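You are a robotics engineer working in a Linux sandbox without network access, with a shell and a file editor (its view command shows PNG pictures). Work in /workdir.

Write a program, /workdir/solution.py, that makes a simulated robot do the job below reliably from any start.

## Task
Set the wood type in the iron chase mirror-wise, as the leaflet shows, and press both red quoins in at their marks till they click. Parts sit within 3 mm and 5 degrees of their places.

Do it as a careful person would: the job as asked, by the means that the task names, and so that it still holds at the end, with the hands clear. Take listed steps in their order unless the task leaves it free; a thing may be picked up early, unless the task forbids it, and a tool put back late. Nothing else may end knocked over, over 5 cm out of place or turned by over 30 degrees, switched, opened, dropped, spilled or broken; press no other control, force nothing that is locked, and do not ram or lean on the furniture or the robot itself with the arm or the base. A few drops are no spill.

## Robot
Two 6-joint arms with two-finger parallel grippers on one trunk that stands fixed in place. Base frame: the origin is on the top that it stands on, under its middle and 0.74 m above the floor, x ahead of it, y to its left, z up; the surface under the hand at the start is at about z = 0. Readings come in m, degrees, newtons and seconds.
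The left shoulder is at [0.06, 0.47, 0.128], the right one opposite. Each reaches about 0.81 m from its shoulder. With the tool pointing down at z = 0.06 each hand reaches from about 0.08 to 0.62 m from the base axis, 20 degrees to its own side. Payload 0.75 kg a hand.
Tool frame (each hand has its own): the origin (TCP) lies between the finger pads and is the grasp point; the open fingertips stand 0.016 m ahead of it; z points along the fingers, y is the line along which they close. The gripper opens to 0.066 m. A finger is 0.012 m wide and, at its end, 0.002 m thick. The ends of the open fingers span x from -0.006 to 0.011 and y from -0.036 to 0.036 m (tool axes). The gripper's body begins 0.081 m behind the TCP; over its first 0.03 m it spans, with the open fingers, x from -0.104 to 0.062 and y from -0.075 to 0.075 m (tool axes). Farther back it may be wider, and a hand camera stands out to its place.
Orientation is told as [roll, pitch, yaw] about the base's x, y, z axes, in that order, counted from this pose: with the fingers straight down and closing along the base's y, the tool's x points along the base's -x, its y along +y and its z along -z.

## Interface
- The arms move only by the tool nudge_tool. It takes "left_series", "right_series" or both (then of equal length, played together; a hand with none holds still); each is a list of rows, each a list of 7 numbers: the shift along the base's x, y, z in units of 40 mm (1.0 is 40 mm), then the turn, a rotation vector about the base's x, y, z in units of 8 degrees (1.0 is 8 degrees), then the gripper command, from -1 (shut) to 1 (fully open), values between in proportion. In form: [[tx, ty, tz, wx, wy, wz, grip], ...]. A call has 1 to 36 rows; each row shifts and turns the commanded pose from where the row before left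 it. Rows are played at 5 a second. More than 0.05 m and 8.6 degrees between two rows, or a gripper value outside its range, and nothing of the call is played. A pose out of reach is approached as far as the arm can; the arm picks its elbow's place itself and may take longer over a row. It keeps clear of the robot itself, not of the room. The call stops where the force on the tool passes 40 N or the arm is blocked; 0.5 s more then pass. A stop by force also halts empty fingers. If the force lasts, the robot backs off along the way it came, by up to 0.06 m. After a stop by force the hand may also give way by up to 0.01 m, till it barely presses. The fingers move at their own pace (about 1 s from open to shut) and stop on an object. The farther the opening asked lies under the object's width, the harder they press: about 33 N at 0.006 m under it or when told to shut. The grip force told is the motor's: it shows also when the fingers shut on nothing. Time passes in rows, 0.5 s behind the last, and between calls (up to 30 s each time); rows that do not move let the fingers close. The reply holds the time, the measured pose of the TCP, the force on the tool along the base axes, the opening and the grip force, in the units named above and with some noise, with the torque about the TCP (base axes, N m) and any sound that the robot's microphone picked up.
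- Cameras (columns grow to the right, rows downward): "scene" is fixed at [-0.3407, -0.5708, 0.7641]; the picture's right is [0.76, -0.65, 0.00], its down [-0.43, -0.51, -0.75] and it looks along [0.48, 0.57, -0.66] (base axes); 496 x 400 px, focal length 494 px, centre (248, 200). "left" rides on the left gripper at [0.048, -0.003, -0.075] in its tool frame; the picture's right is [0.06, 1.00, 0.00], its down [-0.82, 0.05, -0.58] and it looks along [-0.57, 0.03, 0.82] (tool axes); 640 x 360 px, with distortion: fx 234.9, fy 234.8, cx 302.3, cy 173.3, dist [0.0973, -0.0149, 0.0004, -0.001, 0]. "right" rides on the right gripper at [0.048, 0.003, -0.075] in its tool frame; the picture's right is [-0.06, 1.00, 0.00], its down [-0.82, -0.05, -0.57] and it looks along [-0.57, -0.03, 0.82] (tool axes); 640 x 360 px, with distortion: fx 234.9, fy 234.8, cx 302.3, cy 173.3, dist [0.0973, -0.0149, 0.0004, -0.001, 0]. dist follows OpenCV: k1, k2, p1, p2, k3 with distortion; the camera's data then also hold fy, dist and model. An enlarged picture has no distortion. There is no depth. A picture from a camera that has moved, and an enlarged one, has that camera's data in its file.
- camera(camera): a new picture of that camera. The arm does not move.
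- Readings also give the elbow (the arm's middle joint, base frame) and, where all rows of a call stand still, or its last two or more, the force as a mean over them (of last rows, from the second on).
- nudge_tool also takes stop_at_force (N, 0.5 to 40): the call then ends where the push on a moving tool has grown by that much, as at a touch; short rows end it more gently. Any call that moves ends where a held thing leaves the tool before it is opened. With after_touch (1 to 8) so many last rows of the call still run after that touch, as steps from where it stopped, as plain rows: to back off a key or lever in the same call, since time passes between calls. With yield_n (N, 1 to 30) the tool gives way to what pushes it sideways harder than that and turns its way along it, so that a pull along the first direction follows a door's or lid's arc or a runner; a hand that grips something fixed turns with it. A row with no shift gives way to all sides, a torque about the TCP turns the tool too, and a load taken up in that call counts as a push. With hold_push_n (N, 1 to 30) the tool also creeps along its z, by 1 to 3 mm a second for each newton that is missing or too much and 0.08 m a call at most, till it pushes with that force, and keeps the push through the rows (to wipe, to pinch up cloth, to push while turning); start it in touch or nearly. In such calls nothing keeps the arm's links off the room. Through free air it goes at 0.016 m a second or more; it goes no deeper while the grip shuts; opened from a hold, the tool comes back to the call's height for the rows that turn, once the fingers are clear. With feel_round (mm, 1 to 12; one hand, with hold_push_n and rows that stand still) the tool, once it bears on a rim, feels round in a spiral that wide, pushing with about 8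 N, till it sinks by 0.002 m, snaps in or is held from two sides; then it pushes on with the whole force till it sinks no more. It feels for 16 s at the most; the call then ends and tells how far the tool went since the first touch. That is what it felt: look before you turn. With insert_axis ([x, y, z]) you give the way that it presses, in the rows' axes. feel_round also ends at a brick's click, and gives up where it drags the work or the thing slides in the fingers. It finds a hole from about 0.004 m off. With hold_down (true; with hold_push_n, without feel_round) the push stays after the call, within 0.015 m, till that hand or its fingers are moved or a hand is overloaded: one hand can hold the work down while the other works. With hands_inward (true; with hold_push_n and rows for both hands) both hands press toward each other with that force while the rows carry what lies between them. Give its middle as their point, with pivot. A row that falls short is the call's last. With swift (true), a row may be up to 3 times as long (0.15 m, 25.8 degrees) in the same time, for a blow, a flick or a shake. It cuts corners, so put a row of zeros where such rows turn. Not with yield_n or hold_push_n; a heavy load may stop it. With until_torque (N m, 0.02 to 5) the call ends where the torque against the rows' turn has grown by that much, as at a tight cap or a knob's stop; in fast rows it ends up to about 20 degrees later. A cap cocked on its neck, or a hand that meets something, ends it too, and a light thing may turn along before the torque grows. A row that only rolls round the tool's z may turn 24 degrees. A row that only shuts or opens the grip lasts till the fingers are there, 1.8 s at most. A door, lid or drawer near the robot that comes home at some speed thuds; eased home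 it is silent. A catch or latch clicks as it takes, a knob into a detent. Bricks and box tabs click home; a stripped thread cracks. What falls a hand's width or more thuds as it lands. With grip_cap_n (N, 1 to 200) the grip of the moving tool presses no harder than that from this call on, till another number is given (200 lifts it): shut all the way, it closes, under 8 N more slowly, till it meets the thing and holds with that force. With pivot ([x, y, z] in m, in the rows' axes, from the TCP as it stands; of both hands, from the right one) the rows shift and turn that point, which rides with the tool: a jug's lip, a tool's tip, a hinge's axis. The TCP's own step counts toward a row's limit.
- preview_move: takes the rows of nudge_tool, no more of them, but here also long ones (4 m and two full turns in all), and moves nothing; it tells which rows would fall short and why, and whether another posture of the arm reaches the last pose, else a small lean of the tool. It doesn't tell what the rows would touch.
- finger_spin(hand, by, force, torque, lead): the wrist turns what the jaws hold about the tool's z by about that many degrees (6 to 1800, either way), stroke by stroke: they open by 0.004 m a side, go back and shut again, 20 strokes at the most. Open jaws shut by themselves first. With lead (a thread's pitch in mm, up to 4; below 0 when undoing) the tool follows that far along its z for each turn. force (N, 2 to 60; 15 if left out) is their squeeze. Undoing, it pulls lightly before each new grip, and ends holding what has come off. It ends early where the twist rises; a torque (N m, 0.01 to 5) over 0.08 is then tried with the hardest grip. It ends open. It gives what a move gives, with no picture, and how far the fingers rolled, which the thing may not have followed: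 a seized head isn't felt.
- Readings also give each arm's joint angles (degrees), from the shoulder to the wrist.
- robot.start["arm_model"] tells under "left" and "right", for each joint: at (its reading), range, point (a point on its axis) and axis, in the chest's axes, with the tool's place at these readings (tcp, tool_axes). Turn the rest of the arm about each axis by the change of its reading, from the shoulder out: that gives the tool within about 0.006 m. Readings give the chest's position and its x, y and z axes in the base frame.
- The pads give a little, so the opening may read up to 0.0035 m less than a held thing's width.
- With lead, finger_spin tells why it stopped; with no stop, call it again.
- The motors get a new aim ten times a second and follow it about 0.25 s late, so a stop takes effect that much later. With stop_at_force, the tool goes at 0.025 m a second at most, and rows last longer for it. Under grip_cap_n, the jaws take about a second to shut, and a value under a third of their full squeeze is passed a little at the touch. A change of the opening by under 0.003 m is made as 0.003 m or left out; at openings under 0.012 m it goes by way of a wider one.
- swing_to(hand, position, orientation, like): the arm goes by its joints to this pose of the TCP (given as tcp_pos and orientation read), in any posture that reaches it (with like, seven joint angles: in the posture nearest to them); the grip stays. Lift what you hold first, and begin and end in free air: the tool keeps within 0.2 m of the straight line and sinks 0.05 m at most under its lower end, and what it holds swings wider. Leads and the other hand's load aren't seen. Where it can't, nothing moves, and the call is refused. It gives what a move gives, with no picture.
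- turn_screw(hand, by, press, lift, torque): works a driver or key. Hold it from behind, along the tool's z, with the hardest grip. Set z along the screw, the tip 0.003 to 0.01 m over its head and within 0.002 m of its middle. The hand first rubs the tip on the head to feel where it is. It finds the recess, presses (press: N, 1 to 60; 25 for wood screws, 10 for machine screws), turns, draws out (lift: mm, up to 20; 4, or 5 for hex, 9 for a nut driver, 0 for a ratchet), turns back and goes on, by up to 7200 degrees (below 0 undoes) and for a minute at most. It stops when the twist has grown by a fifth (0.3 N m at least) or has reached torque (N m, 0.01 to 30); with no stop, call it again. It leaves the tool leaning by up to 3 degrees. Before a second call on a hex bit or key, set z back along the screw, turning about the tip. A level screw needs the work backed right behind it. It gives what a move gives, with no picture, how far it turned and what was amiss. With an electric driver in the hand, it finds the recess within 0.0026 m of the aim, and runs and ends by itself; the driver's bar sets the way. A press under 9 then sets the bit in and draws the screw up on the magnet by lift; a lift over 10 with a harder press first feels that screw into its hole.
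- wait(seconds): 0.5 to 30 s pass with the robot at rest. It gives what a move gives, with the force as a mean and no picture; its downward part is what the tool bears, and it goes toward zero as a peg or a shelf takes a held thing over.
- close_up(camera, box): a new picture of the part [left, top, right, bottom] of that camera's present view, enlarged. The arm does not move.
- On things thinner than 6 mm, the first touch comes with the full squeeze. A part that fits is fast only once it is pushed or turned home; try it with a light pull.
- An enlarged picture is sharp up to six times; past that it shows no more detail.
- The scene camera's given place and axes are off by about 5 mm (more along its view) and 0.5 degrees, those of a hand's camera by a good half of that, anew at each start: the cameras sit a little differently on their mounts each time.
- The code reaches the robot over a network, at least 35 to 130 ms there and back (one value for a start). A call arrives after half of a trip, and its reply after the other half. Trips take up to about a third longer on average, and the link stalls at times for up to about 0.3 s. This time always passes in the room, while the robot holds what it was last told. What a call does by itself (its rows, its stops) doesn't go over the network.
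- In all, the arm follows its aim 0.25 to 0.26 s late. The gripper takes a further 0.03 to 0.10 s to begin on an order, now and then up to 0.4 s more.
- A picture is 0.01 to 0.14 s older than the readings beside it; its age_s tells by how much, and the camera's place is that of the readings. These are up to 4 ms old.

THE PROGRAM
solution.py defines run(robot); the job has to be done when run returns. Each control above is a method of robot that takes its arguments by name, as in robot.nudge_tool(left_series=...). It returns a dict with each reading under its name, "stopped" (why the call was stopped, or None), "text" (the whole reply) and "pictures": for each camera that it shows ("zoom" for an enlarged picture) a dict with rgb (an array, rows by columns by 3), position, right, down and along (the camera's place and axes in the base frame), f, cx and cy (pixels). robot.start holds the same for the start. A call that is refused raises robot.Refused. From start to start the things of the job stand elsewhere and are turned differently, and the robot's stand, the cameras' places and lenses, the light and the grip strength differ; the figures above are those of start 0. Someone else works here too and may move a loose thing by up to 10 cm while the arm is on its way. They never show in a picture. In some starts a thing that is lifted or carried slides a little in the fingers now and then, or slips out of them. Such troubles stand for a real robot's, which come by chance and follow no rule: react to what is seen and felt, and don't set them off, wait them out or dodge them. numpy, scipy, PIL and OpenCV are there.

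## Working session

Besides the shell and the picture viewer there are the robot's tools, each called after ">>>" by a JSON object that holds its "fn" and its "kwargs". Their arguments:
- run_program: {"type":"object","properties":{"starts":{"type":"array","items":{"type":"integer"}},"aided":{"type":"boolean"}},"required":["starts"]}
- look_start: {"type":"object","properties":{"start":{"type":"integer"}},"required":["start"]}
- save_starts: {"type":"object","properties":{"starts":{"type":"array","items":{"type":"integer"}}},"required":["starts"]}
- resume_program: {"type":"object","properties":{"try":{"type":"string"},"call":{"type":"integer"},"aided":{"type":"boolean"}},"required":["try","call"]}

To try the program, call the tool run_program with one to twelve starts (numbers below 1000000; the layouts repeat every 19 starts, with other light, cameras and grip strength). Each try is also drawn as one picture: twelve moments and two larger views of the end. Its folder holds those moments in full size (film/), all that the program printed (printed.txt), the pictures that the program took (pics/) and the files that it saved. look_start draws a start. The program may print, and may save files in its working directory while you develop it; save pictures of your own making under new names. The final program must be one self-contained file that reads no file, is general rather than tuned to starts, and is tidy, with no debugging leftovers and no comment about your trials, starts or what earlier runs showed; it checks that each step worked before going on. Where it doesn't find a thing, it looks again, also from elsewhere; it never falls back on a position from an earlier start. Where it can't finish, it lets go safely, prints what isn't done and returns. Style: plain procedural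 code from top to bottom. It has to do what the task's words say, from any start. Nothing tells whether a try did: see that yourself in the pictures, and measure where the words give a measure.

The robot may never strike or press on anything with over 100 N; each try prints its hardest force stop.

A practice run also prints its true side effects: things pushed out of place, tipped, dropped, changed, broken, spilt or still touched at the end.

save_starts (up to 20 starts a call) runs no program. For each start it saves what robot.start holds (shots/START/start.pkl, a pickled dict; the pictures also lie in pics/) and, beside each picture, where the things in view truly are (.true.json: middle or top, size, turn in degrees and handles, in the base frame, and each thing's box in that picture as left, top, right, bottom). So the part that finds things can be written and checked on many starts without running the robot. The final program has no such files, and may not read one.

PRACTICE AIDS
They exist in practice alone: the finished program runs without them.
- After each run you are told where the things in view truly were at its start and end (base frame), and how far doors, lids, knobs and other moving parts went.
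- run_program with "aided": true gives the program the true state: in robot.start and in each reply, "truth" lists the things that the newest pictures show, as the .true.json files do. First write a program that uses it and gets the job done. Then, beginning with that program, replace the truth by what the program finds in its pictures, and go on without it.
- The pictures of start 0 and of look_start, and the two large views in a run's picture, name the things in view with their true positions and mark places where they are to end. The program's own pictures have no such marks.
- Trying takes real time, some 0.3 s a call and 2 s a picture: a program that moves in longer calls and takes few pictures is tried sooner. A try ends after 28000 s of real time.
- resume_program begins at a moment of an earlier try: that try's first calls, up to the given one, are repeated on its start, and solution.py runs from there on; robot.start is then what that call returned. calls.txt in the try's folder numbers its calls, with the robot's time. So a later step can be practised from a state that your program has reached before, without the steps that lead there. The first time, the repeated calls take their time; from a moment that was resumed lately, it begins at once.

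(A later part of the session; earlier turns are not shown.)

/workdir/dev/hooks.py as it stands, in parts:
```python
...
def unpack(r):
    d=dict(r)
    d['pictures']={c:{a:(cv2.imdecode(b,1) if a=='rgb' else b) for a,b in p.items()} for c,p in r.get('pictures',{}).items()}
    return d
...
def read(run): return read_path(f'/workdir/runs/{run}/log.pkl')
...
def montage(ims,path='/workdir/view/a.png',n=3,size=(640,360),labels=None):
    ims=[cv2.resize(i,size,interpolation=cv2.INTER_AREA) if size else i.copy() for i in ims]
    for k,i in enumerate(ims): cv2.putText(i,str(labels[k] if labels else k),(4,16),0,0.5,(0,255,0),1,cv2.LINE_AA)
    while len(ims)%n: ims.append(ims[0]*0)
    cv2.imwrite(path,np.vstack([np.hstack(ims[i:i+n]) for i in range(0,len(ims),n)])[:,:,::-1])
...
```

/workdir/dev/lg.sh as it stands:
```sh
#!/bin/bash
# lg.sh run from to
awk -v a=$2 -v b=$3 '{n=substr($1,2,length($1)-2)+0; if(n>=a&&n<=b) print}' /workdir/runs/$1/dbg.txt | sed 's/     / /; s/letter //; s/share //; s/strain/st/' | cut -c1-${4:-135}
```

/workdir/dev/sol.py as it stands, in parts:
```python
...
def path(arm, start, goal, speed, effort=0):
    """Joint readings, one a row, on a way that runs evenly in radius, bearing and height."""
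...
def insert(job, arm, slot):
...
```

>>> {"fn": "run_program", "kwargs": {"starts": [0,1,2,3]}}

```text
start 0: the program ran to its end; ended at 1608 s after 807 calls; force stops 1, the hardest at 42 N; side effects: type is still touched; picture: runs/019_start0/film.png
truly, at the start (base frame, m): letter p block middle [0.109, -0.023, 0.012], turned 157.0 degrees; letter o block middle [0.318, 0.181, 0.012], turned 28.0 degrees; letter t block middle [0.366, -0.162, 0.012], turned 69.0 degrees; letter s block middle [0.446, 0.377, 0.012], turned -167.0 degrees; wide spacer middle [0.424, 0.047, 0.008], turned -162.0 degrees; ampersand block middle [0.289, -0.214, 0.012], turned 163.0 degrees; thin reglet middle [0.266, 0.317, 0.008], turned 141.0 degrees; letter p block middle [0.014, 0.31, 0.012], turned 65.0 degrees; letter r block middle [0.504, -0.312, 0.012], turned 177.0 degrees; letter i block middle [0.159, 0.295, 0.012], turned -111.0 degrees; letter n block middle [0.158, -0.152, 0.012], turned -13.0 degrees; letter t block middle [0.097, 0.174, 0.012], turned 144.0 degrees; letter s block middle [0.326, -0.283, 0.012], turned 133.0 degrees; narrow spacer middle [0.147, 0.074, 0.008], turned 179.0 degrees; thick reglet middle [0.056, -0.241, 0.008], turned -98.0 degrees; wedge quoin middle [0.386, 0.152, 0.008], turned -175.0 degrees
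truly, at the end (base frame, m): letter p block middle [0.325, -0.072, 0.024], turned -90.0 degrees; letter o block middle [0.325, -0.043, 0.024], turned 90.0 degrees; letter t block middle [0.325, -0.015, 0.024], turned -90.0 degrees; letter s block middle [0.273, 0.072, 0.024], turned -92.0 degrees; wide spacer middle [0.325, 0.037, 0.02], turned -90.0 degrees; ampersand block middle [0.325, 0.068, 0.024], turned -90.0 degrees; thin reglet middle [0.299, 0.0, 0.02], turned 90.0 degrees; letter p block middle [0.274, -0.071, 0.024], turned -90.0 degrees; letter r block middle [0.256, -0.035, 0.027], turned 120.0 degrees; letter i block middle [0.271, -0.007, 0.024], turned 89.0 degrees; letter n block middle [0.273, 0.017, 0.024], turned -91.0 degrees; letter t block middle [0.273, 0.047, 0.024], turned -92.0 degrees; letter s block middle [0.325, 0.011, 0.024], turned -90.0 degrees; narrow spacer middle [0.357, 0.495, 0.147], turned -6.0 degrees; thick reglet middle [0.056, -0.241, 0.008], turned -98.0 degrees; wedge quoin middle [0.386, 0.152, 0.008], turned -175.0 degrees
[214] Trying again: the letter O is not where it was
[386] Trying again: the letter N lies otherwise than thought
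[542] Trying again: the left arm was stopped: stopped in row 5 (left hand): the force on the tool passed its limit at 42 N (the readings are from after the stop); the commanded pose is now the measured one
[559] Trying again: something is in the way of the right hand
  return _methods._mean(a, axis=axis, dtype=dtype,
  ret = ret.dtype.type(ret / rcount)
[805] Not done: a place is out of the reach of the left arm

start 1: the program ran to its end; ended at 1778 s after 1101 calls; force stops 0; side effects: none; picture: runs/019_start1/film.png
truly, at the start (base frame, m): letter p block middle [0.139, -0.233, 0.012], turned -25.0 degrees; letter o block middle [0.191, 0.216, 0.012], turned 89.0 degrees; letter t block middle [0.452, -0.183, 0.012], turned 75.0 degrees; letter s block middle [0.035, 0.294, 0.012], turned -61.0 degrees; wide spacer middle [0.335, 0.281, 0.008], turned 119.0 degrees; ampersand block middle [0.174, -0.119, 0.012], turned 169.0 degrees; thin reglet middle [0.402, 0.249, 0.008], turned 90.0 degrees; letter p block middle [0.305, 0.2, 0.012], turned -90.0 degrees; letter r block middle [0.148, 0.0, 0.012], turned 123.0 degrees; letter i block middle [0.273, 0.293, 0.012], turned -33.0 degrees; letter n block middle [0.454, -0.032, 0.012], turned 158.0 degrees; letter t block middle [0.048, 0.107, 0.012], turned 30.0 degrees; narrow spacer middle [0.082, 0.216, 0.008], turned -137.0 degrees; thick reglet middle [0.416, -0.308, 0.008], turned 169.0 degrees; wedge quoin middle [0.43, 0.099, 0.008], turned -100.0 degrees; wedge quoin middle [0.448, -0.107, 0.008], turned 113.0 degrees
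truly, at the end (base frame, m): letter p block middle [0.325, -0.072, 0.024], turned -90.0 degrees; letter o block middle [0.325, -0.042, 0.024], turned 90.0 degrees; letter t block middle [0.274, 0.031, 0.024], turned -90.0 degrees; letter s block middle [0.325, 0.011, 0.024], turned -90.0 degrees; wide spacer middle [0.325, 0.037, 0.02], turned 90.0 degrees; ampersand block middle [0.325, 0.068, 0.024], turned -90.0 degrees; thin reglet middle [0.3, 0.001, 0.02], turned -90.0 degrees; letter p block middle [0.274, -0.072, 0.024], turned -90.0 degrees; letter r block middle [0.274, -0.043, 0.024], turned -90.0 degrees; letter i block middle [0.274, -0.021, 0.024], turned -90.0 degrees; letter n block middle [0.274, 0.002, 0.024], turned -90.0 degrees; letter t block middle [0.325, -0.014, 0.024], turned -90.0 degrees; letter s block middle [0.274, 0.057, 0.024], turned -90.0 degrees; narrow spacer middle [0.274, 0.078, 0.02], turned 90.0 degrees; thick reglet middle [0.135, 0.005, 0.006], turned -93.0 degrees; wedge quoin middle [0.43, 0.099, 0.008], turned -100.0 degrees
[307] Trying again: the narrow spacer is not where it was
[640] Trying again: the thick reglet is not where it was
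[1101] cut off limit

start 2: the program ran to its end; ended at 1397 s after 828 calls; force stops 0; side effects: none; picture: runs/019_start2/film.png
truly, at the start (base frame, m): letter p block middle [0.448, -0.219, 0.012], turned 69.0 degrees; letter o block middle [0.323, 0.286, 0.012], turned 79.0 degrees; letter t block middle [0.093, -0.188, 0.012], turned -149.0 degrees; letter s block middle [0.176, 0.159, 0.012], turned -116.0 degrees; wide spacer middle [0.449, 0.076, 0.008], turned 168.0 degrees; ampersand block middle [0.479, -0.012, 0.012], turned -33.0 degrees; thin reglet middle [0.365, 0.193, 0.008], turned 39.0 degrees; letter p block middle [0.135, 0.297, 0.012], turned -143.0 degrees; letter r block middle [0.16, -0.331, 0.012], turned 9.0 degrees; letter i block middle [0.239, 0.252, 0.012], turned 145.0 degrees; letter n block middle [0.123, -0.01, 0.012], turned -165.0 degrees; letter t block middle [0.478, 0.175, 0.012], turned -30.0 degrees; letter s block middle [0.317, -0.298, 0.012], turned 150.0 degrees; narrow spacer middle [0.128, 0.097, 0.008], turned 71.0 degrees; thick reglet middle [0.378, -0.316, 0.008], turned -98.0 degrees; wedge quoin middle [0.413, -0.042, 0.008], turned 129.0 degrees
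truly, at the end (base frame, m): letter p block middle [0.325, -0.072, 0.024], turned -90.0 degrees; letter o block middle [0.325, -0.042, 0.024], turned 90.0 degrees; letter t block middle [0.325, -0.014, 0.024], turned -90.0 degrees; letter s block middle [0.325, 0.011, 0.024], turned -90.0 degrees; wide spacer middle [0.325, 0.037, 0.02], turned -90.0 degrees; ampersand block middle [0.325, 0.068, 0.024], turned -90.0 degrees; thin reglet middle [0.3, 0.0, 0.02], turned 90.0 degrees; letter p block middle [0.274, -0.072, 0.024], turned -90.0 degrees; letter r block middle [0.274, -0.043, 0.024], turned -90.0 degrees; letter i block middle [0.274, -0.021, 0.024], turned 90.0 degrees; letter n block middle [0.274, 0.002, 0.024], turned -90.0 degrees; letter t block middle [0.274, 0.031, 0.024], turned -90.0 degrees; letter s block middle [0.274, 0.057, 0.024], turned -90.0 degrees; narrow spacer middle [0.274, 0.078, 0.02], turned 90.0 degrees; thick reglet middle [0.247, 0.0, 0.02], turned -90.0 degrees; wedge quoin middle [0.232, -0.045, 0.024], turned 89.0 degrees

start 3: the program ran to its end; ended at 932 s after 477 calls; force stops 0; side effects: none; picture: runs/019_start3/film.png
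truly, at the start (base frame, m): letter p block middle [0.402, 0.0, 0.012], turned -166.0 degrees; letter o block middle [0.256, -0.187, 0.012], turned 82.0 degrees; letter t block middle [0.029, -0.251, 0.012], turned 1.0 degrees; letter s block middle [0.258, 0.451, 0.012], turned -44.0 degrees; wide spacer middle [0.34, 0.256, 0.008], turned 25.0 degrees; ampersand block middle [0.467, -0.056, 0.012], turned 140.0 degrees; thin reglet middle [0.169, 0.196, 0.008], turned -144.0 degrees; letter p block middle [0.043, 0.31, 0.012], turned -30.0 degrees; letter i block middle [0.132, -0.018, 0.012], turned 99.0 degrees; letter n block middle [0.046, -0.161, 0.012], turned -177.0 degrees; letter t block middle [0.345, 0.19, 0.012], turned 0.0 degrees; letter s block middle [0.299, -0.292, 0.012], turned 43.0 degrees; narrow spacer middle [0.397, 0.294, 0.008], turned -141.0 degrees; thick reglet middle [0.383, -0.261, 0.008], turned 84.0 degrees; wedge quoin middle [0.438, 0.173, 0.008], turned 149.0 degrees; wedge quoin middle [0.395, -0.132, 0.008], turned 105.0 degrees
truly, at the end (base frame, m): letter p block middle [0.317, -0.072, 0.024], turned -90.0 degrees; letter o block middle [0.322, -0.042, 0.024], turned 90.0 degrees; letter t block middle [0.029, -0.251, 0.012], turned 1.0 degrees; letter s block middle [0.258, 0.451, 0.012], turned -44.0 degrees; wide spacer middle [0.32, 0.038, 0.02], turned -90.0 degrees; ampersand block middle [0.319, 0.068, 0.024], turned -90.0 degrees; thin reglet middle [0.284, 0.0, 0.02], turned 90.0 degrees; letter p block middle [0.043, 0.31, 0.012], turned -30.0 degrees; letter r block middle [0.526, -0.254, 0.012], turned -118.0 degrees; letter i block middle [0.132, -0.018, 0.012], turned 99.0 degrees; letter n block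 middle [0.046, -0.161, 0.012], turned -177.0 degrees; letter t block middle [0.32, -0.014, 0.024], turned -90.0 degrees; letter s block middle [0.319, 0.012, 0.024], turned -90.0 degrees; narrow spacer middle [0.397, 0.294, 0.008], turned -141.0 degrees; thick reglet middle [0.383, -0.261, 0.008], turned 84.0 degrees; wedge quoin middle [0.438, 0.173, 0.008], turned 149.0 degrees
[307] Trying again: the thin reglet is not where it was set down
  return _methods._mean(a, axis=axis, dtype=dtype,
  ret = ret.dtype.type(ret / rcount)
[475] Not done: a place is out of the reach of the left arm
```

```bash
cd /workdir; dev/lg.sh 019_start2 600 830 | grep -v "chase \|second\|identify" | cut -c1-230
```

```text
[606] grip quoin 0.85 n 199 st 0.2 | moved 0.1 0.1 -0.4 -0.1 -0.1 -0.1 | grip -1.4 -0.1 11.1 -69.4 -69.0 69.3 w 20.9
[609] grip quoin 0.80 n 199 st 0.0 | moved -0.0 0.0 -0.1 -0.0 0.1 0.0 | grip -1.5 -0.1 11.1 -69.3 -69.1 69.3 w 20.9
[624] quoin 165.2 11.9 8.0 115.8 21.4 -115.8 left cost 45.1 grip 0.0 0.0 11.0 69.3 -69.3 -69.3 via 143.1 -3.8 8.0 -92.1 51.1 92.1 t 132
[634] grip quoin 0.97 n 204 st 0.2 | moved -0.5 -0.0 -0.3 -0.0 0.1 0.0 | grip -0.8 -0.3 11.0 69.3 -69.3 -69.3 w 20.9
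[637] grip quoin 0.95 n 203 st 0.0 | moved -0.0 -0.0 0.1 0.0 -0.1 0.0 | grip -0.7 -0.3 11.1 69.3 -69.2 -69.3 w 20.9
[665] quoin 142.3 -2.1 8.0 -92.1 51.1 92.1 left cost 17.8 grip 0.0 0.0 11.0 94.0 -0.0 -153.5 via 438.5 304.0 0.0 -0.0 -0.0 -144.0 t 136
[678] grip quoin 0.99 n 172 st 0.4 | moved -0.9 -0.0 -0.2 -0.1 0.2 -0.0 | grip -0.4 -0.0 11.2 -94.1 0.2 153.4 w 42.8
[683] grip quoin 0.92 n 173 st 0.1 | moved -0.1 0.0 -0.1 -0.1 0.5 0.0 | grip -0.5 -0.0 11.2 -93.4 0.3 153.8 w 42.8
[688] quoin 459.5 -144.9 8.3 -54.4 77.6 53.4 right cost 45.0 grip 0.0 0.0 11.0 69.6 -68.9 -68.9 via 126.4 0.9 8.0 32.6 85.7 -32.6 t 141
[698] grip quoin 0.84 n 199 st 1.0 | moved -1.3 0.1 -0.4 0.1 0.1 -0.1 | grip -1.1 -1.0 10.9 69.3 -68.9 -68.9 w 20.9
[703] grip quoin 0.71 n 200 st 0.0 | moved 0.0 0.0 0.0 0.1 -0.1 -0.0 | grip -1.1 -0.9 10.9 69.3 -68.8 -68.8 w 20.9
[731] quoin 125.7 0.2 8.0 32.6 85.7 -32.6 right cost 17.0 grip 0.0 0.0 11.0 0.0 -52.0 0.0 via 145.3 -64.1 0.0 0.0 0.0 120.5 t 1464
[741] grip quoin 0.70 n 255 st 0.2 | moved -0.6 0.0 -0.1 -0.1 0.1 -0.0 | grip 0.6 -0.0 11.3 0.0 -52.2 0.1 w 42.8
[744] grip quoin 0.82 n 256 st 0.1 | moved -0.1 0.0 -0.2 -0.0 -0.4 0.1 | grip 0.5 -0.1 11.5 0.1 -51.7 0.0 w 42.8
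[749] quoin 145.3 -64.1 0.0 0.0 0.0 120.5 left cost 0.0 grip 0.0 0.0 14.0 0.0 0.0 0.0  t 1503
[760] grip quoin 0.70 n 272 st 0.8 | moved -0.9 -0.0 0.5 0.1 0.8 0.0 | grip 0.6 0.0 13.0 -0.1 -0.7 -0.0 w 42.8
[762] grip quoin 0.76 n 272 st 0.1 | moved 0.0 -0.0 -0.1 0.2 -0.3 0.0 | grip 0.5 0.1 13.1 -0.2 -0.4 -0.0 w 42.8
[765] near -0.6 -4.2 7.7 0.2 0.1 0.2
[766] low -0.4 -2.8 0.9 0.3 0.4 0.0
[767] left -0.5 -0.6 3.6 -6.8 0.4 0.3
[768] down -0.5 -0.5 1.3 -0.2 0.5 0.4
[769] press 8 -0.7 -0.4 -1.2 -0.1 0.1 0.0 [1.7, -7.0, 13.5] ['heard: snap']
[770] press 14 -0.7 -0.5 -1.3 -0.1 0.0 -0.1 [3.3, -7.8, 17.3] []
[771] press 20 -0.8 -0.4 -2.7 -0.3 0.0 -0.1 [5.2, -16.1, 25.2] []
[772] press 25 -0.8 -0.4 -2.9 -0.1 -0.1 -0.1 [-1.7, 0.4, 17.8] []
[773] press 29 -0.8 -0.5 -3.2 -0.2 0.0 -0.2 [3.6, -10.1, 24.7] []
[774] press 33 -0.9 -0.3 -3.8 -0.2 0.0 -0.1 [2.1, -10.6, 26.6] []
[780] place quoin 0.98 n 222 st 0.9 | -53.3 45.4 0.0 -0.0 0.0 0.4
[780] quoin 439.0 304.2 0.0 -0.0 -0.0 -144.0 left cost 0.0 grip 0.0 0.0 14.0 0.0 0.0 0.0  t 1592
[791] grip quoin 0.79 n 274 st 0.3 | moved 0.3 -0.0 0.5 -0.0 0.6 -0.1 | grip -0.2 0.0 12.9 0.0 -0.6 0.1 w 42.8
[794] grip quoin 0.72 n 274 st 0.1 | moved 0.0 -0.1 -0.1 0.1 -0.1 -0.0 | grip -0.2 0.1 12.9 -0.1 -0.4 0.1 w 42.8
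[800] near -0.5 -3.0 7.2 0.5 0.2 0.2
[801] low -1.0 -2.0 0.4 0.2 0.4 -0.2
[802] left -0.8 -1.1 4.2 -6.9 0.6 0.1
[803] down -1.0 -0.9 2.2 -0.4 0.6 0.3
[804] press 8 -0.3 0.1 -0.1 -0.1 0.3 -0.2 [0.5, -2.5, 11.6] []
[805] press 14 -0.5 0.1 -0.5 -0.1 0.0 -0.3 [2.1, -7.7, 19.5] []
[806] press 20 -0.4 -0.5 -1.9 -0.3 0.0 -0.3 [4.6, -14.1, 22.3] ['heard: snap']
[807] press 25 -0.4 -0.5 -2.1 -0.3 0.1 -0.4 [-1.7, 1.5, 21.0] []
[808] press 29 -0.7 -0.4 -2.8 -0.2 0.2 -0.4 [1.9, -7.6, 24.3] []
[809] press 33 -0.7 -0.6 -5.0 -0.3 0.1 -0.4 [2.6, -8.6, 25.4] []
[815] place quoin 0.94 n 225 st 6.4 | -53.1 -45.4 0.9 -0.0 0.2 -0.7
[819] place & 0.69 n 378 st 5.2 | 38.9 67.6 2.2 1.2 0.4 -89.8
[819] place wide spacer 0.80 n 59 st 2.5 | 39.1 37.7 0.3 0.2 -0.0 -90.7
[819] place S 0.71 n 279 st 4.2 | 39.2 11.6 1.5 2.0 0.3 -89.7
[819] place T 0.68 n 227 st 3.3 | 39.4 -14.5 0.4 1.0 -0.6 -90.1
[819] place O 0.68 n 296 st 3.6 | 39.4 -42.3 0.9 1.2 -1.0 -89.7
[819] place P 0.78 n 249 st 5.5 | 39.1 -71.9 2.0 0.7 -1.0 -89.9
[819] place thin reglet 0.97 n 187 st 1.7 | 14.0 -0.2 0.7 0.8 -1.5 -90.0
[822] place narrow spacer 0.92 n 77 st 0.6 | -10.9 78.4 0.1 0.1 -0.4 -90.4
[822] place S 0.75 n 283 st 0.8 | -10.8 56.5 1.0 0.4 0.1 -89.7
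[822] place T 0.68 n 229 st 4.0 | -10.8 30.3 1.6 0.2 -1.1 -90.3
[822] place N 0.78 n 327 st 1.3 | -10.4 2.2 0.8 1.0 -0.6 -90.0
[822] place I 0.83 n 237 st 0.4 | -10.6 -21.3 1.1 0.1 -0.5 -90.0
[822] place R 0.77 n 343 st 2.8 | -10.7 -43.2 1.4 0.8 -0.6 -89.6
[822] place P 0.77 n 280 st 2.5 | -10.5 -72.3 1.2 0.3 -1.1 -89.7
[824] place thick reglet 0.68 n 292 st 1.5 | -38.5 10.8 -0.8 0.1 0.7 -90.0
[826] place quoin 0.82 n 311 st 6.9 | -53.9 44.8 0.7 0.1 0.7 0.3
[826] place quoin 0.87 n 322 st 3.3 | -53.3 -45.2 1.4 -0.1 -0.2 -0.6
[828] END & -1.3 0.7 2.2 0.2 | wide spacer -1.1 -0.2 0.3 -0.7 | S -1.0 -0.3 1.5 0.3 | T -0.8 0.0 0.4 -0.1 | O -0.8 -0.3 0.9 0.3 | P -1.
[828] END narrow spacer -1.1 -0.4 0.1 -0.4 | S -1.0 0.0 1.0 0.3 | T -1.0 0.4 1.6 -0.3 | N -0.6 -0.3 0.8 0.0 | I -0.8 -0.2 1.1 0.0 | R -
[828] END thick reglet -1.2 -10.8 -0.8 -0.0
[828] END quoin -0.3 -1.4 0.7 0.3 | quoin -0.1 -0.8 1.4 -0.6
```

View /workdir/runs/019_start2/film.png

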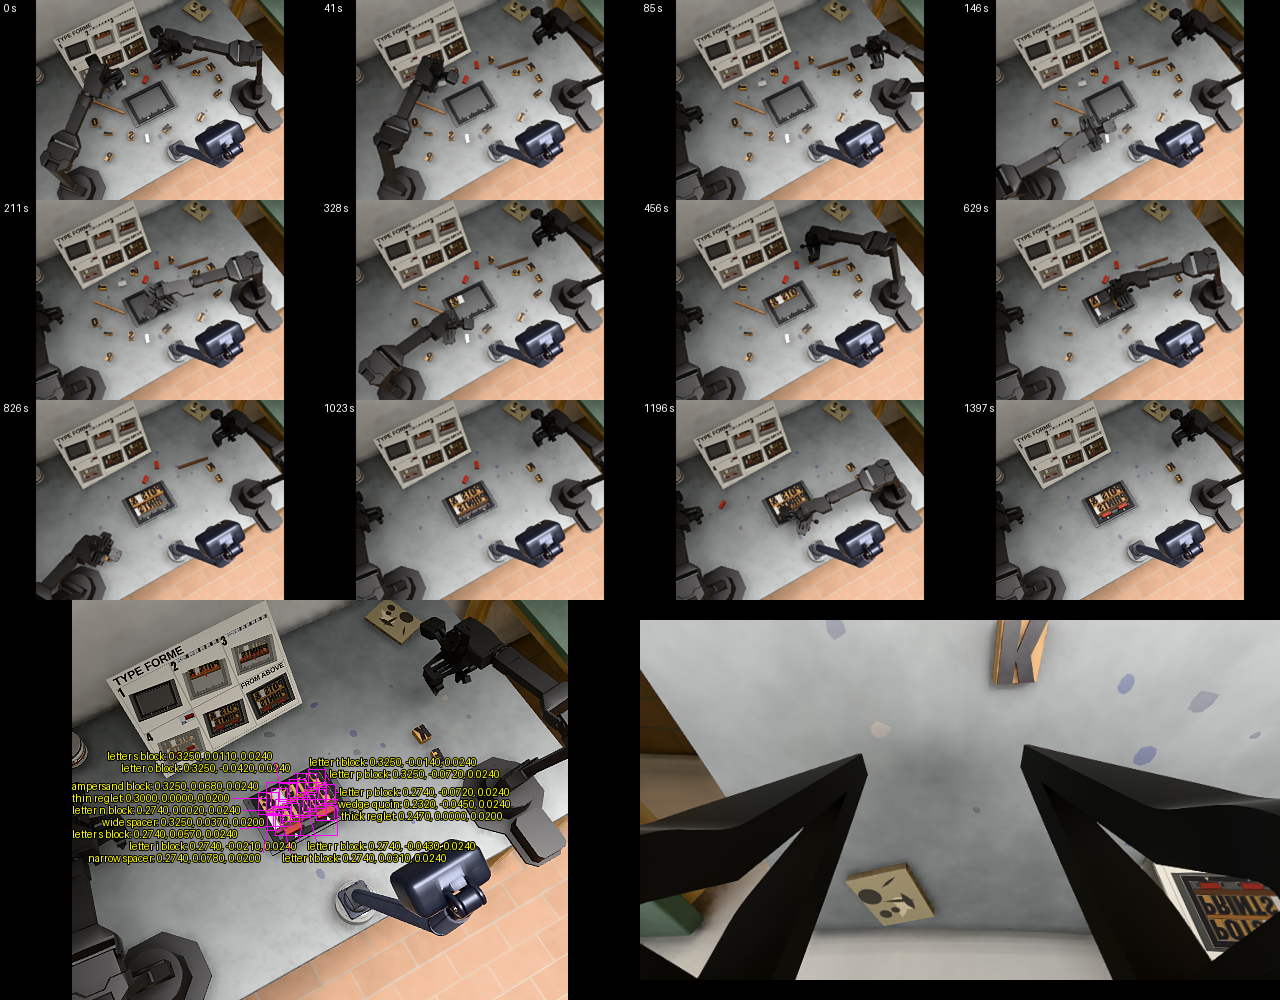

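```bash
cd /workdir; python3 - <<'E'
import sys;sys.path.insert(0,'dev');import hooks,collections
for s in range(4):
    L=hooks.read(f'019_start{s}')
    print(s,[(n,l) for n,c in enumerate(L) for l in c[2].get('text','').split('\n') if 'heard' in l])
    if s==2: print(L[806][2]['text'], [k for k in L[806][2]])
E
dev/lg.sh 019_start0 330 600 | grep -v "chase \|second\|identify" | cut -c1-150
```

```text
0 []
1 [(608, 'heard: thud')]
2 [(769, 'heard: snap'), (806, 'heard: snap'), (810, 'heard: pop')]
time_s: 1346.3
left_tcp_pos: [0.2294, -0.0433, 0.0429]
left_orientation: [0.4, -1.0, 178.1]
left_wrist_force: [4.6, -14.1, 22.3]
left_mean force: [3.31, -13.82, 22.05]
left_wrist_torque: [0.14, -0.11, -0.08]
left_width: 0.0428
left_grip_force: 33.2
left_joint angles: [71.3, 42.8, 0.0, 59.7, 1.1, 77.4, -110.9]
left_elbow: [0.139, 0.235, 0.3082]
right_tcp_pos: [0.3378, -0.442, 0.1656]
right_orientation: [1.3, 0.7, 3.3]
right_wrist_force: [0.7, -0.3, 0.7]
right_mean force: [0.21, 0.22, -0.25]
right_wrist_torque: [-0.02, 0.02, -0.01]
right_width: 0.0558
right_grip_force: 0.1
right_joint angles: [4.8, -13.2, 0.0, 116.3, 1.4, 77.6, 1.1]
right_elbow: [0.05, -0.471, 0.4341]
left joints allow a turn about the tool's z of: [60.0, -280.0]
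chest position: [-0.0, -0.0002, 0.1279]
chest axes: [[1.0, 0.0, 0.0002], [0.0, 1.0, 0.0], [-0.0002, 0.0, 1.0]]
heard: snap ['stopped', 'text', 'time_s', 'left_tcp_pos', 'left_orientation', 'left_wrist_force', 'left_mean force', 'left_wrist_torque', 'left_width', 'left_grip_force', 'left_joint angles', 'left_elbow', 'right_tcp_pos', 'right_orientation', 'right_wrist_force', 'right_mean force', 'right_wrist_torque', 'right_width', 'right_grip_force', 'right_joint angles', 'right_elbow', "left joints allow a turn about the tool's z of", 'chest position', 'chest axes', 'heard', 'pictures']
3 []
[330] down 0.3 -0.0 0.7 -0.2 -0.4 0.1
[336] place narrow spacer 0.91 n 133 st 0.3 | -18.9 77.8 0.2 -0.1 -0.1 -89.6
[336] S 436.8 383.0 0.4 1.4 -0.4 -166.7 left cost 0.2 grip 0.0 0.0 11.0 0.0 0.0 180.0  t 795
[346] grip S 0.90 n 282 st 0.0 | moved -0.1 -0.0 0.2 0.0 0.0 -0.0 | grip -0.5 -0.0 11.6 -0.3 0.0 -180.0 w 41.0
[348] grip S 0.88 n 283 st 0.1 | moved 0.1 0.0 0.1 -0.0 0.0 0.2 | grip -0.5 0.0 11.5 0.3 -0.0 179.8 w 41.0
[352] low 3.6 0.0 2.2 -0.1 0.0 0.0
[353] left -1.6 1.4 4.5 0.0 0.0 0.1
[354] down -1.2 0.3 2.2 -0.2 -0.3 0.1
[360] place S 0.87 n 323 st 5.2 | -18.9 56.1 0.6 0.0 -0.2 -88.0
[360] T 92.3 174.6 0.0 -0.1 0.1 144.4 left cost 0.0 grip 0.0 0.0 11.0 0.0 0.0 180.0  t 839
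[369] grip T 0.89 n 241 st 0.1 | moved 0.0 -0.0 -0.1 -0.1 -0.3 -0.0 | grip 0.2 -0.0 10.4 0.7 -0.2 -180.0 w 41.0
[371] grip T 0.90 n 240 st 0.1 | moved 0.1 0.0 0.1 -0.1 0.1 0.2 | grip 0.3 -0.0 10.3 -0.6 0.3 179.8 w 41.0
[374] low 4.5 0.3 1.5 0.1 0.0 0.1
[375] left -0.8 1.8 4.1 0.0 -0.2 0.2
[376] down -0.8 1.0 1.3 -0.2 -0.4 0.2
[382] place T 0.89 n 217 st 2.1 | -17.9 30.5 0.5 -0.1 -0.1 -89.9
[382] N 156.2 -149.0 0.1 0.5 -0.2 167.6 right cost 0.0 grip 0.0 0.0 11.0 0.0 0.0 0.0  t 883
[386] !! Trying again: the N lies otherwise than thought
[386] N 155.9 -150.2 0.2 -0.0 -0.5 -12.5 right cost 0.0 grip 0.0 0.0 11.0 0.0 0.0 0.0  t 891
[397] grip N 0.95 n 305 st 0.9 | moved 1.1 0.1 0.0 0.1 0.1 -0.4 | grip -1.4 -0.1 11.6 -0.1 -0.1 0.4 w 41.0
[399] grip N 0.90 n 305 st 0.1 | moved 0.0 0.0 -0.0 0.1 -0.3 -0.1 | grip -1.5 -0.1 11.6 -0.2 0.2 0.4 w 41.0
[402] low 3.3 0.5 2.4 0.0 0.1 0.0
[403] left 1.5 0.6 3.1 0.2 -0.3 -0.1
[404] down 1.2 0.8 -0.0 0.4 -0.0 0.0
[410] place N 0.81 n 438 st 8.2 | -18.2 1.4 1.1 0.3 0.2 -90.3
[410] I 152.0 298.3 0.1 0.5 -0.4 68.9 left cost 0.0 grip 0.0 0.0 11.0 0.0 0.0 180.0  t 937
[420] grip I 0.92 n 166 st 0.0 | moved -0.0 0.0 0.2 0.0 0.2 -0.0 | grip 0.3 0.0 10.8 -0.1 0.0 -180.0 w 41.0
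[422] grip I 0.96 n 167 st 0.0 | moved 0.0 -0.0 0.0 -0.0 0.0 0.0 | grip 0.3 -0.0 10.8 -0.2 -0.0 -180.0 w 41.0
[430] low 2.8 0.1 2.9 0.1 0.3 -0.1
[431] left -1.5 0.7 4.6 -0.2 0.0 0.1
[432] down -1.4 -0.2 1.4 -0.3 -0.2 0.2
[438] place I 0.35 n 165 st 2.3 | -19.1 -18.2 0.3 -0.0 -0.0 -89.4
[438] place I 0.86 n 220 st 6.0 | -19.0 -23.7 0.8 -0.3 -0.2 -89.0
[438] R 505.6 -305.9 0.4 -1.4 0.6 176.9 right cost 0.7 grip 0.0 0.0 11.4 0.0 10.0 0.0  t 994
[448] grip R 0.93 n 276 st 0.3 | moved 0.5 -0.0 -0.1 -0.1 -0.3 -0.2 | grip -0.6 0.0 11.5 0.1 10.2 0.1 w 41.0
[450] grip R 0.91 n 276 st 0.1 | moved 0.1 0.1 0.2 0.1 -0.1 -0.0 | grip -0.7 -0.1 11.4 -0.0 10.3 0.2 w 41.0
[453] low 6.3 -0.1 2.7 0.1 -0.0 0.0
[454] left -0.3 -0.4 2.5 0.3 -0.1 0.2
[455] down -0.2 0.3 -0.0 0.5 -0.0 0.3
[461] place R 0.83 n 372 st 1.5 | -17.7 -43.7 0.4 0.2 -0.1 -89.7
[461] P 8.2 310.4 0.2 -0.2 0.5 65.3 left cost 4.1 grip 0.0 0.0 11.4 0.0 -10.0 0.0  t 1041
[472] grip P 0.86 n 294 st 0.2 | moved 0.3 0.0 0.4 0.1 -0.3 0.1 | grip 0.7 -0.0 10.3 -0.1 -9.9 -0.1 w 41.0
[474] grip P 0.85 n 294 st 0.3 | moved 0.2 0.0 0.5 0.1 0.6 -0.0 | grip 0.6 -0.0 9.8 -0.2 -10.5 -0.0 w 41.0
[478] low 4.4 -0.0 14.8 -0.0 -0.1 0.1
[479] left -2.3 0.2 17.6 -0.3 0.0 -0.1
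[480] down -1.6 -0.9 4.3 -0.2 -0.5 0.0
[481] down -2.3 -0.4 3.7 -0.5 0.1 0.4
[482] down -3.1 -0.7 3.0 -0.9 0.1 0.2
[488] place P 0.46 n 330 st 4.7 | -20.5 -71.4 0.5 -0.4 0.2 -90.0
[488] place P 0.77 n 311 st 6.0 | -20.3 -72.9 0.8 -0.3 -0.3 -90.4
[495] push narrow spacer -0.8 2.6 0.2 0.2 0.5 0.6
[496] back -6.1 3.1 1.2 0.1 0.8 0.8
[500] push S -0.7 2.2 -0.1 0.1 0.4 0.4
[501] back -5.9 3.2 1.1 -0.0 0.6 0.6
[505] push T -0.6 1.5 -1.7 0.2 0.7 0.5
[506] back -5.2 2.6 -0.1 0.2 0.9 0.8
[510] push N -0.3 0.6 -1.6 -0.2 0.4 0.5
[511] back -4.9 1.1 -0.3 -0.4 0.7 0.8
[515] push I -0.1 1.4 -1.0 -0.1 0.6 0.4
[516] back -4.5 2.5 0.3 -0.2 0.8 0.7
[520] push R 0.1 1.3 -1.3 -0.0 0.6 0.7
[521] back -4.9 1.3 0.6 -0.2 0.9 0.8
[525] push P 0.5 1.2 -0.6 0.0 0.5 0.5
[526] back -4.1 2.7 1.3 -0.0 0.7 0.8
[530] place narrow spacer 0.89 n 124 st 0.9 | -11.5 78.2 0.2 -0.1 -0.2 -89.5
[530] place S 0.81 n 337 st 4.2 | -11.5 56.2 1.1 0.2 -0.3 -89.5
[530] place T 0.76 n 330 st 3.3 | -11.3 30.4 1.0 0.0 -0.5 -89.7
[530] place N 0.73 n 428 st 2.5 | -11.1 2.1 1.2 0.6 -0.1 -89.7
[530] place I 0.79 n 268 st 5.4 | -11.0 -21.3 1.2 0.0 -0.4 -89.6
[530] place R 0.76 n 361 st 3.4 | -10.9 -43.0 1.0 0.3 -0.4 -89.5
[530] place P 0.83 n 314 st 4.1 | -10.8 -71.7 1.3 0.0 -0.6 -89.8
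[536] push narrow spacer 0.1 2.2 -0.1 -0.0 0.6 0.6
[537] back -6.0 1.5 1.2 0.1 0.6 0.4
[542] !! Trying again: the left arm was stopped: stopped in row 5 (left hand): the force on the tool passed its limit at 42 N (the read
[545] place narrow spacer 0.72 n 96 st 0.6 | -10.2 77.2 0.2 -0.0 -0.2 -89.5
[545] place S 0.85 n 310 st 1.5 | -10.9 55.4 1.4 0.3 -0.4 -89.9
[545] place T 0.75 n 273 st 4.2 | -11.1 29.6 1.5 0.1 -1.0 -90.1
[545] place N 0.76 n 358 st 1.4 | -11.0 1.4 1.4 0.7 -0.4 -89.9
[545] place I 0.83 n 185 st 2.2 | -11.3 -21.9 1.5 0.2 -0.5 -90.0
[545] place R 0.82 n 321 st 2.2 | -11.7 -43.5 1.4 0.5 -0.6 -89.8
[545] place P 0.86 n 316 st 1.1 | -12.1 -72.2 1.6 0.1 -0.8 -89.9
[552] push R 0.5 -1.1 0.2 0.0 0.9 -0.7
[553] back -4.3 -0.8 0.5 -0.2 1.1 -0.5
[559] !! Trying again: something is in the way of the right hand
[565] place narrow spacer 0.81 n 112 st 3.4 | -10.7 79.4 0.3 -0.1 -0.2 -90.8
[565] place S 0.34 n 334 st 2.0 | -12.1 55.0 1.6 0.5 -0.8 -89.8
[569] place S 0.28 n 349 st 1.0 | -11.9 54.5 1.5 0.2 -0.3 -90.0
[569] place S 0.29 n 330 st 1.2 | -11.9 58.6 1.3 0.3 -0.5 -89.4
[569] place T 0.51 n 282 st 0.9 | -12.4 29.0 1.7 0.3 -0.9 -89.5
[572] place T 0.38 n 298 st 1.4 | -12.1 29.2 1.3 0.2 -1.1 -91.1
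[572] place T 0.48 n 292 st 9.9 | -12.1 23.5 1.5 1.1 -0.1 -91.6
[572] place N 0.51 n 428 st 5.2 | -12.7 2.5 2.2 0.7 -0.7 -90.6
[575] place N 0.33 n 438 st 6.5 | -11.8 3.4 2.1 1.1 -0.4 -88.8
[575] place N 0.35 n 394 st 4.6 | -13.2 -0.5 1.5 0.5 -0.4 -92.4
[575] place I 0.45 n 268 st 3.7 | -15.5 -19.2 1.4 0.4 -0.6 -90.4
[578] place I 0.20 n 296 st 3.3 | -11.5 -20.4 1.4 -0.1 -0.5 -88.1
[578] place I 0.30 n 250 st 1.9 | -11.2 -25.8 1.5 0.3 -0.5 -90.4
[578] place R 0.30 n 465 st 3.1 | -12.4 -42.3 1.9 0.8 -0.3 -89.5
[582] place R 0.27 n 300 st 1.8 | -14.1 -45.2 1.4 0.4 -0.4 -89.2
[582] place R 0.30 n 290 st 0.3 | -11.4 -45.2 1.5 0.4 -0.5 -89.3
[582] place P 0.87 n 419 st 2.3 | -11.3 -70.7 1.8 0.3 -0.8 -89.6
```

```bash
cd /workdir; cat > dev/rd.py <<'E'
import sys;sys.path.insert(0,'/workdir/dev');import hooks,numpy as np
L=hooks.read(sys.argv[1])
for a in sys.argv[2:]:
  i,j=map(int,a.split('-'))
  for n in range(i,j+1):
    name,k,r=L[n]
    if name!='nudge_tool': print(n,name);continue
    s=[x for x in k if 'series' in x][0];arm=s.split('_')[0];R=np.array(k[s])
    print(n,arm[0],len(R),'d',R[:,:3].sum(0)*40,'g %.0f'%((R[-1,6]+1)*33),'pos',np.array(r[arm+'_tcp_pos'])*1000,r[arm+'_orientation'],'F',r.get(arm+'_mean force',r[arm+'_wrist_force']),'w %.1f'%(r[arm+'_width']*1000),r.get('heard') or '',(r['stopped'] or '')[:60])
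E
python3 dev/rd.py 019_start2 768-777 803-812; python3 dev/rd.py 019_start0 533-543
```

```text
768 l 11 d [ -0.44  -6.82 -17.76] g 0 pos [230.7  46.9  43.8] [0.1, -1.1, 178.4] F [-6.01, 2.3, 2.67] w 42.8  
769 l 10 d [-9.25 -0.82 -6.42] g 0 pos [230.   46.5  42.6] [0.2, -1.2, 178.4] F [2.35, -6.13, 12.12] w 42.8 snap 
770 l 10 d [-0.49  4.76 -7.02] g 0 pos [230.   46.4  42.5] [0.2, -1.1, 178.3] F [3.08, -9.0, 17.87] w 42.8  
771 l 10 d [-1.24  3.3  -6.44] g 0 pos [229.9  46.6  41.1] [0.4, -1.1, 178.3] F [5.83, -16.09, 24.27] w 42.8  
772 l 10 d [ 0.72 -1.86 -1.7 ] g 0 pos [229.9  46.5  40.9] [0.2, -1.0, 178.3] F [-1.11, 0.91, 18.13] w 42.8  
773 l 9 d [-1.24  3.19 -4.83] g 0 pos [229.9  46.4  40.6] [0.3, -1.1, 178.2] F [3.25, -9.29, 25.0] w 42.8  
774 l 9 d [-0.55  1.57 -3.62] g 0 pos [229.8  46.6  40. ] [0.3, -1.1, 178.3] F [2.93, -10.54, 26.98] w 42.8  
775 l 10 d [  7.19 -21.77  50.97] g 0 pos [229.9  46.7  39.8] [0.5, -1.1, 178.4] F [1.66, -4.0, -10.89] w 42.8  
776 l 1 d [0. 0. 0.] g 48 pos [230.   46.5  40.4] [0.6, -1.1, 178.4] F [1.66, -3.4, -5.59] w 47.9  
777 l 10 d [-1.89  4.97 34.03] g 48 pos [229.7  46.8  85.5] [0.5, -1.2, 178.3] F [-0.3, 0.2, -1.8] w 47.9  
803 l 11 d [ -1.16  -6.53 -23.79] g 0 pos [229.8 -42.9  44.8] [0.1, -1.0, 178.4] F [-7.32, 6.6, 2.53] w 42.8  
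804 l 10 d [-11.59  -1.12  -8.08] g 0 pos [229.6 -42.8  44.7] [0.2, -1.3, 178.2] F [0.34, -2.14, 11.4] w 42.8  
805 l 10 d [-0.55  3.88 -8.96] g 0 pos [229.3 -42.8  44.3] [0.2, -1.0, 178.1] F [1.86, -8.81, 19.59] w 42.8  
806 l 10 d [-0.42  3.33 -8.26] g 0 pos [229.4 -43.3  42.9] [0.4, -1.0, 178.1] F [3.31, -13.82, 22.05] w 42.8 snap 
807 l 10 d [ 0.2  -0.72 -3.55] g 0 pos [229.4 -43.3  42.7] [0.4, -1.1, 178.0] F [-1.55, 2.09, 20.43] w 42.8  
808 l 9 d [-0.9   1.99 -5.49] g 0 pos [229.2 -43.3  42. ] [0.3, -1.2, 178.0] F [1.23, -6.37, 24.07] w 42.8  
809 l 9 d [-1.07  3.16 -6.46] g 0 pos [229.1 -43.4  39.8] [0.4, -1.1, 178.0] F [2.25, -9.28, 25.4] w 42.8  
810 l 10 d [  6.6  -22.41  68.78] g 0 pos [229.7 -43.6  44.2] [0.7, -1.0, 178.0] F [-2.05, 4.76, -6.14] w 42.8 pop 
811 l 1 d [0. 0. 0.] g 48 pos [230.2 -45.   44.5] [1.1, -0.8, 178.0] F [1.55, -5.14, -2.9] w 47.9  
812 l 10 d [-0.64  3.59 35.11] g 48 pos [231.2 -43.8  91.1] [1.2, -0.8, 177.9] F [2.1, -4.4, -0.1] w 47.9  
533 l 1 d [0. 0. 0.] g 0 pos [228.1  41.2  76.3] [27.7, -4.3, -88.6] F [0.97, -5.08, -0.1] w 0.0  
534 l 7 d [  1.12  22.22 -20.39] g 0 pos [227.3  63.6  58.5] [27.8, -4.4, -88.8] F [0.5, -3.9, 0.7] w 0.0  
535 l 8 d [ -0.41  -0.56 -24.53] g 0 pos [226.6  64.5  33.6] [27.6, -4.0, -88.6] F [0.0, -0.8, 0.0] w 0.0  
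536 l 10 d [27.98  8.3  -6.06] g 0 pos [234.5  66.   32.7] [27.0, -4.0, -87.9] F [-18.16, 5.56, 5.18] w 0.0  
537 l 10 d [-27.57  -5.38  12.76] g 0 pos [228.3  65.3  34. ] [27.0, -3.9, -88.1] F [2.51, -9.13, -4.77] w 0.0  
538 l 7 d [-6.88 -0.87 15.95] g 0 pos [222.4  66.4  55. ] [27.0, -3.7, -88.2] F [0.1, 1.7, -2.1] w 0.0  
539 l 7 d [  5.06 -23.58   2.68] g 0 pos [227.8  42.8  56.8] [27.6, -4.0, -88.3] F [1.3, -3.1, -0.6] w 0.0  
540 l 7 d [ -0.01  -1.5  -24.06] g 0 pos [229.5  37.1  55.2] [29.1, -6.0, -89.3] F [-2.1, 2.7, 18.7] w 0.0  
541 l 7 d [ 1.13  0.63 -0.19] g 0 pos [230.6  37.2  55. ] [29.1, -6.1, -89.3] F [-2.7, 4.4, 17.9] w 0.0  
542 l 7 d [ -3.46   3.96 -21.18] g 0 pos [231.1  37.2  55. ] [29.1, -6.1, -89.1] F [-0.5, 4.9, -0.1] w 0.0  stopped in row 5 (left hand): the force on the tool passed i
543 l 7 d [ 0.9  -2.16 32.46] g 0 pos [231.9  33.2  84.5] [29.4, -7.5, -89.2] F [1.3, -5.0, -0.6] w 0.0  
```

```bash
cd /workdir; cat > dev/pic.py <<'E'
import sys;sys.path.insert(0,'/workdir/dev');import hooks,numpy as np
ims=[];labs=[]
for a in sys.argv[1:]:
    if '_' in a: L=hooks.read(a);continue
    n=int(a)
    while not L[n][2].get('pictures'): n+=1
    ims.append(((list(hooks.unpack(L[n][2])['pictures'].values())[0]['rgb']/255)**.75*255).astype(np.uint8));labs.append(n)
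hooks.montage(ims,n=min(3,len(ims)),size=(560,315),labels=labs)
E
python3 dev/pic.py 019_start0 530 532 545 547 565 569; python3 dev/rd.py 019_start0 553-561
```

```text
553 r 10 d [-43.3   14.01  11.1 ] g 0 pos [243.9 -40.   30. ] [-28.2, 1.3, 90.3] F [1.83, 6.9, -3.94] w 0.0  
554 r 7 d [-5.88  0.28 14.89] g 0 pos [237.4 -39.3  51.9] [-28.0, 1.2, 90.2] F [1.1, 5.3, -1.5] w 0.0  
555 r 7 d [  5.01 -28.07   0.94] g 0 pos [239.3 -61.6  64.7] [-30.0, -0.5, 91.6] F [-0.8, 4.8, 6.5] w 0.0  
556 r 9 d [  0.17   0.62 -24.06] g 0 pos [242.4 -56.2  55.5] [-31.2, -1.8, 92.4] F [-4.7, 1.4, 19.1] w 0.0  
557 r 8 d [-0.46 -0.13 -0.26] g 0 pos [242.  -56.8  47.7] [-30.8, -1.2, 92.5] F [-1.4, 7.0, 11.6] w 0.0  
558 r 7 d [ -2.62  -2.63 -18.29] g 0 pos [239.6 -52.   39.1] [-29.7, -2.4, 93.0] F [0.4, 12.8, 19.8] w 0.0  
559 r 7 d [-0.  0.  0.] g 0 pos [239.4 -51.7  38.5] [-29.7, -2.6, 93.0] F [0.5, 13.6, 17.1] w 0.0  
560 r 9 d [-0.06 -0.45 35.54] g 0 pos [237.7 -70.4  47.7] [-27.5, 1.3, 90.6] F [-1.2, -3.0, -2.7] w 0.0  
561 r 5 d [ -2.39 -18.41  -1.56] g 0 pos [234.9 -89.4  46.2] [-25.6, 5.4, 88.6] F [-1.3, -4.2, -2.0] w 0.0  
```

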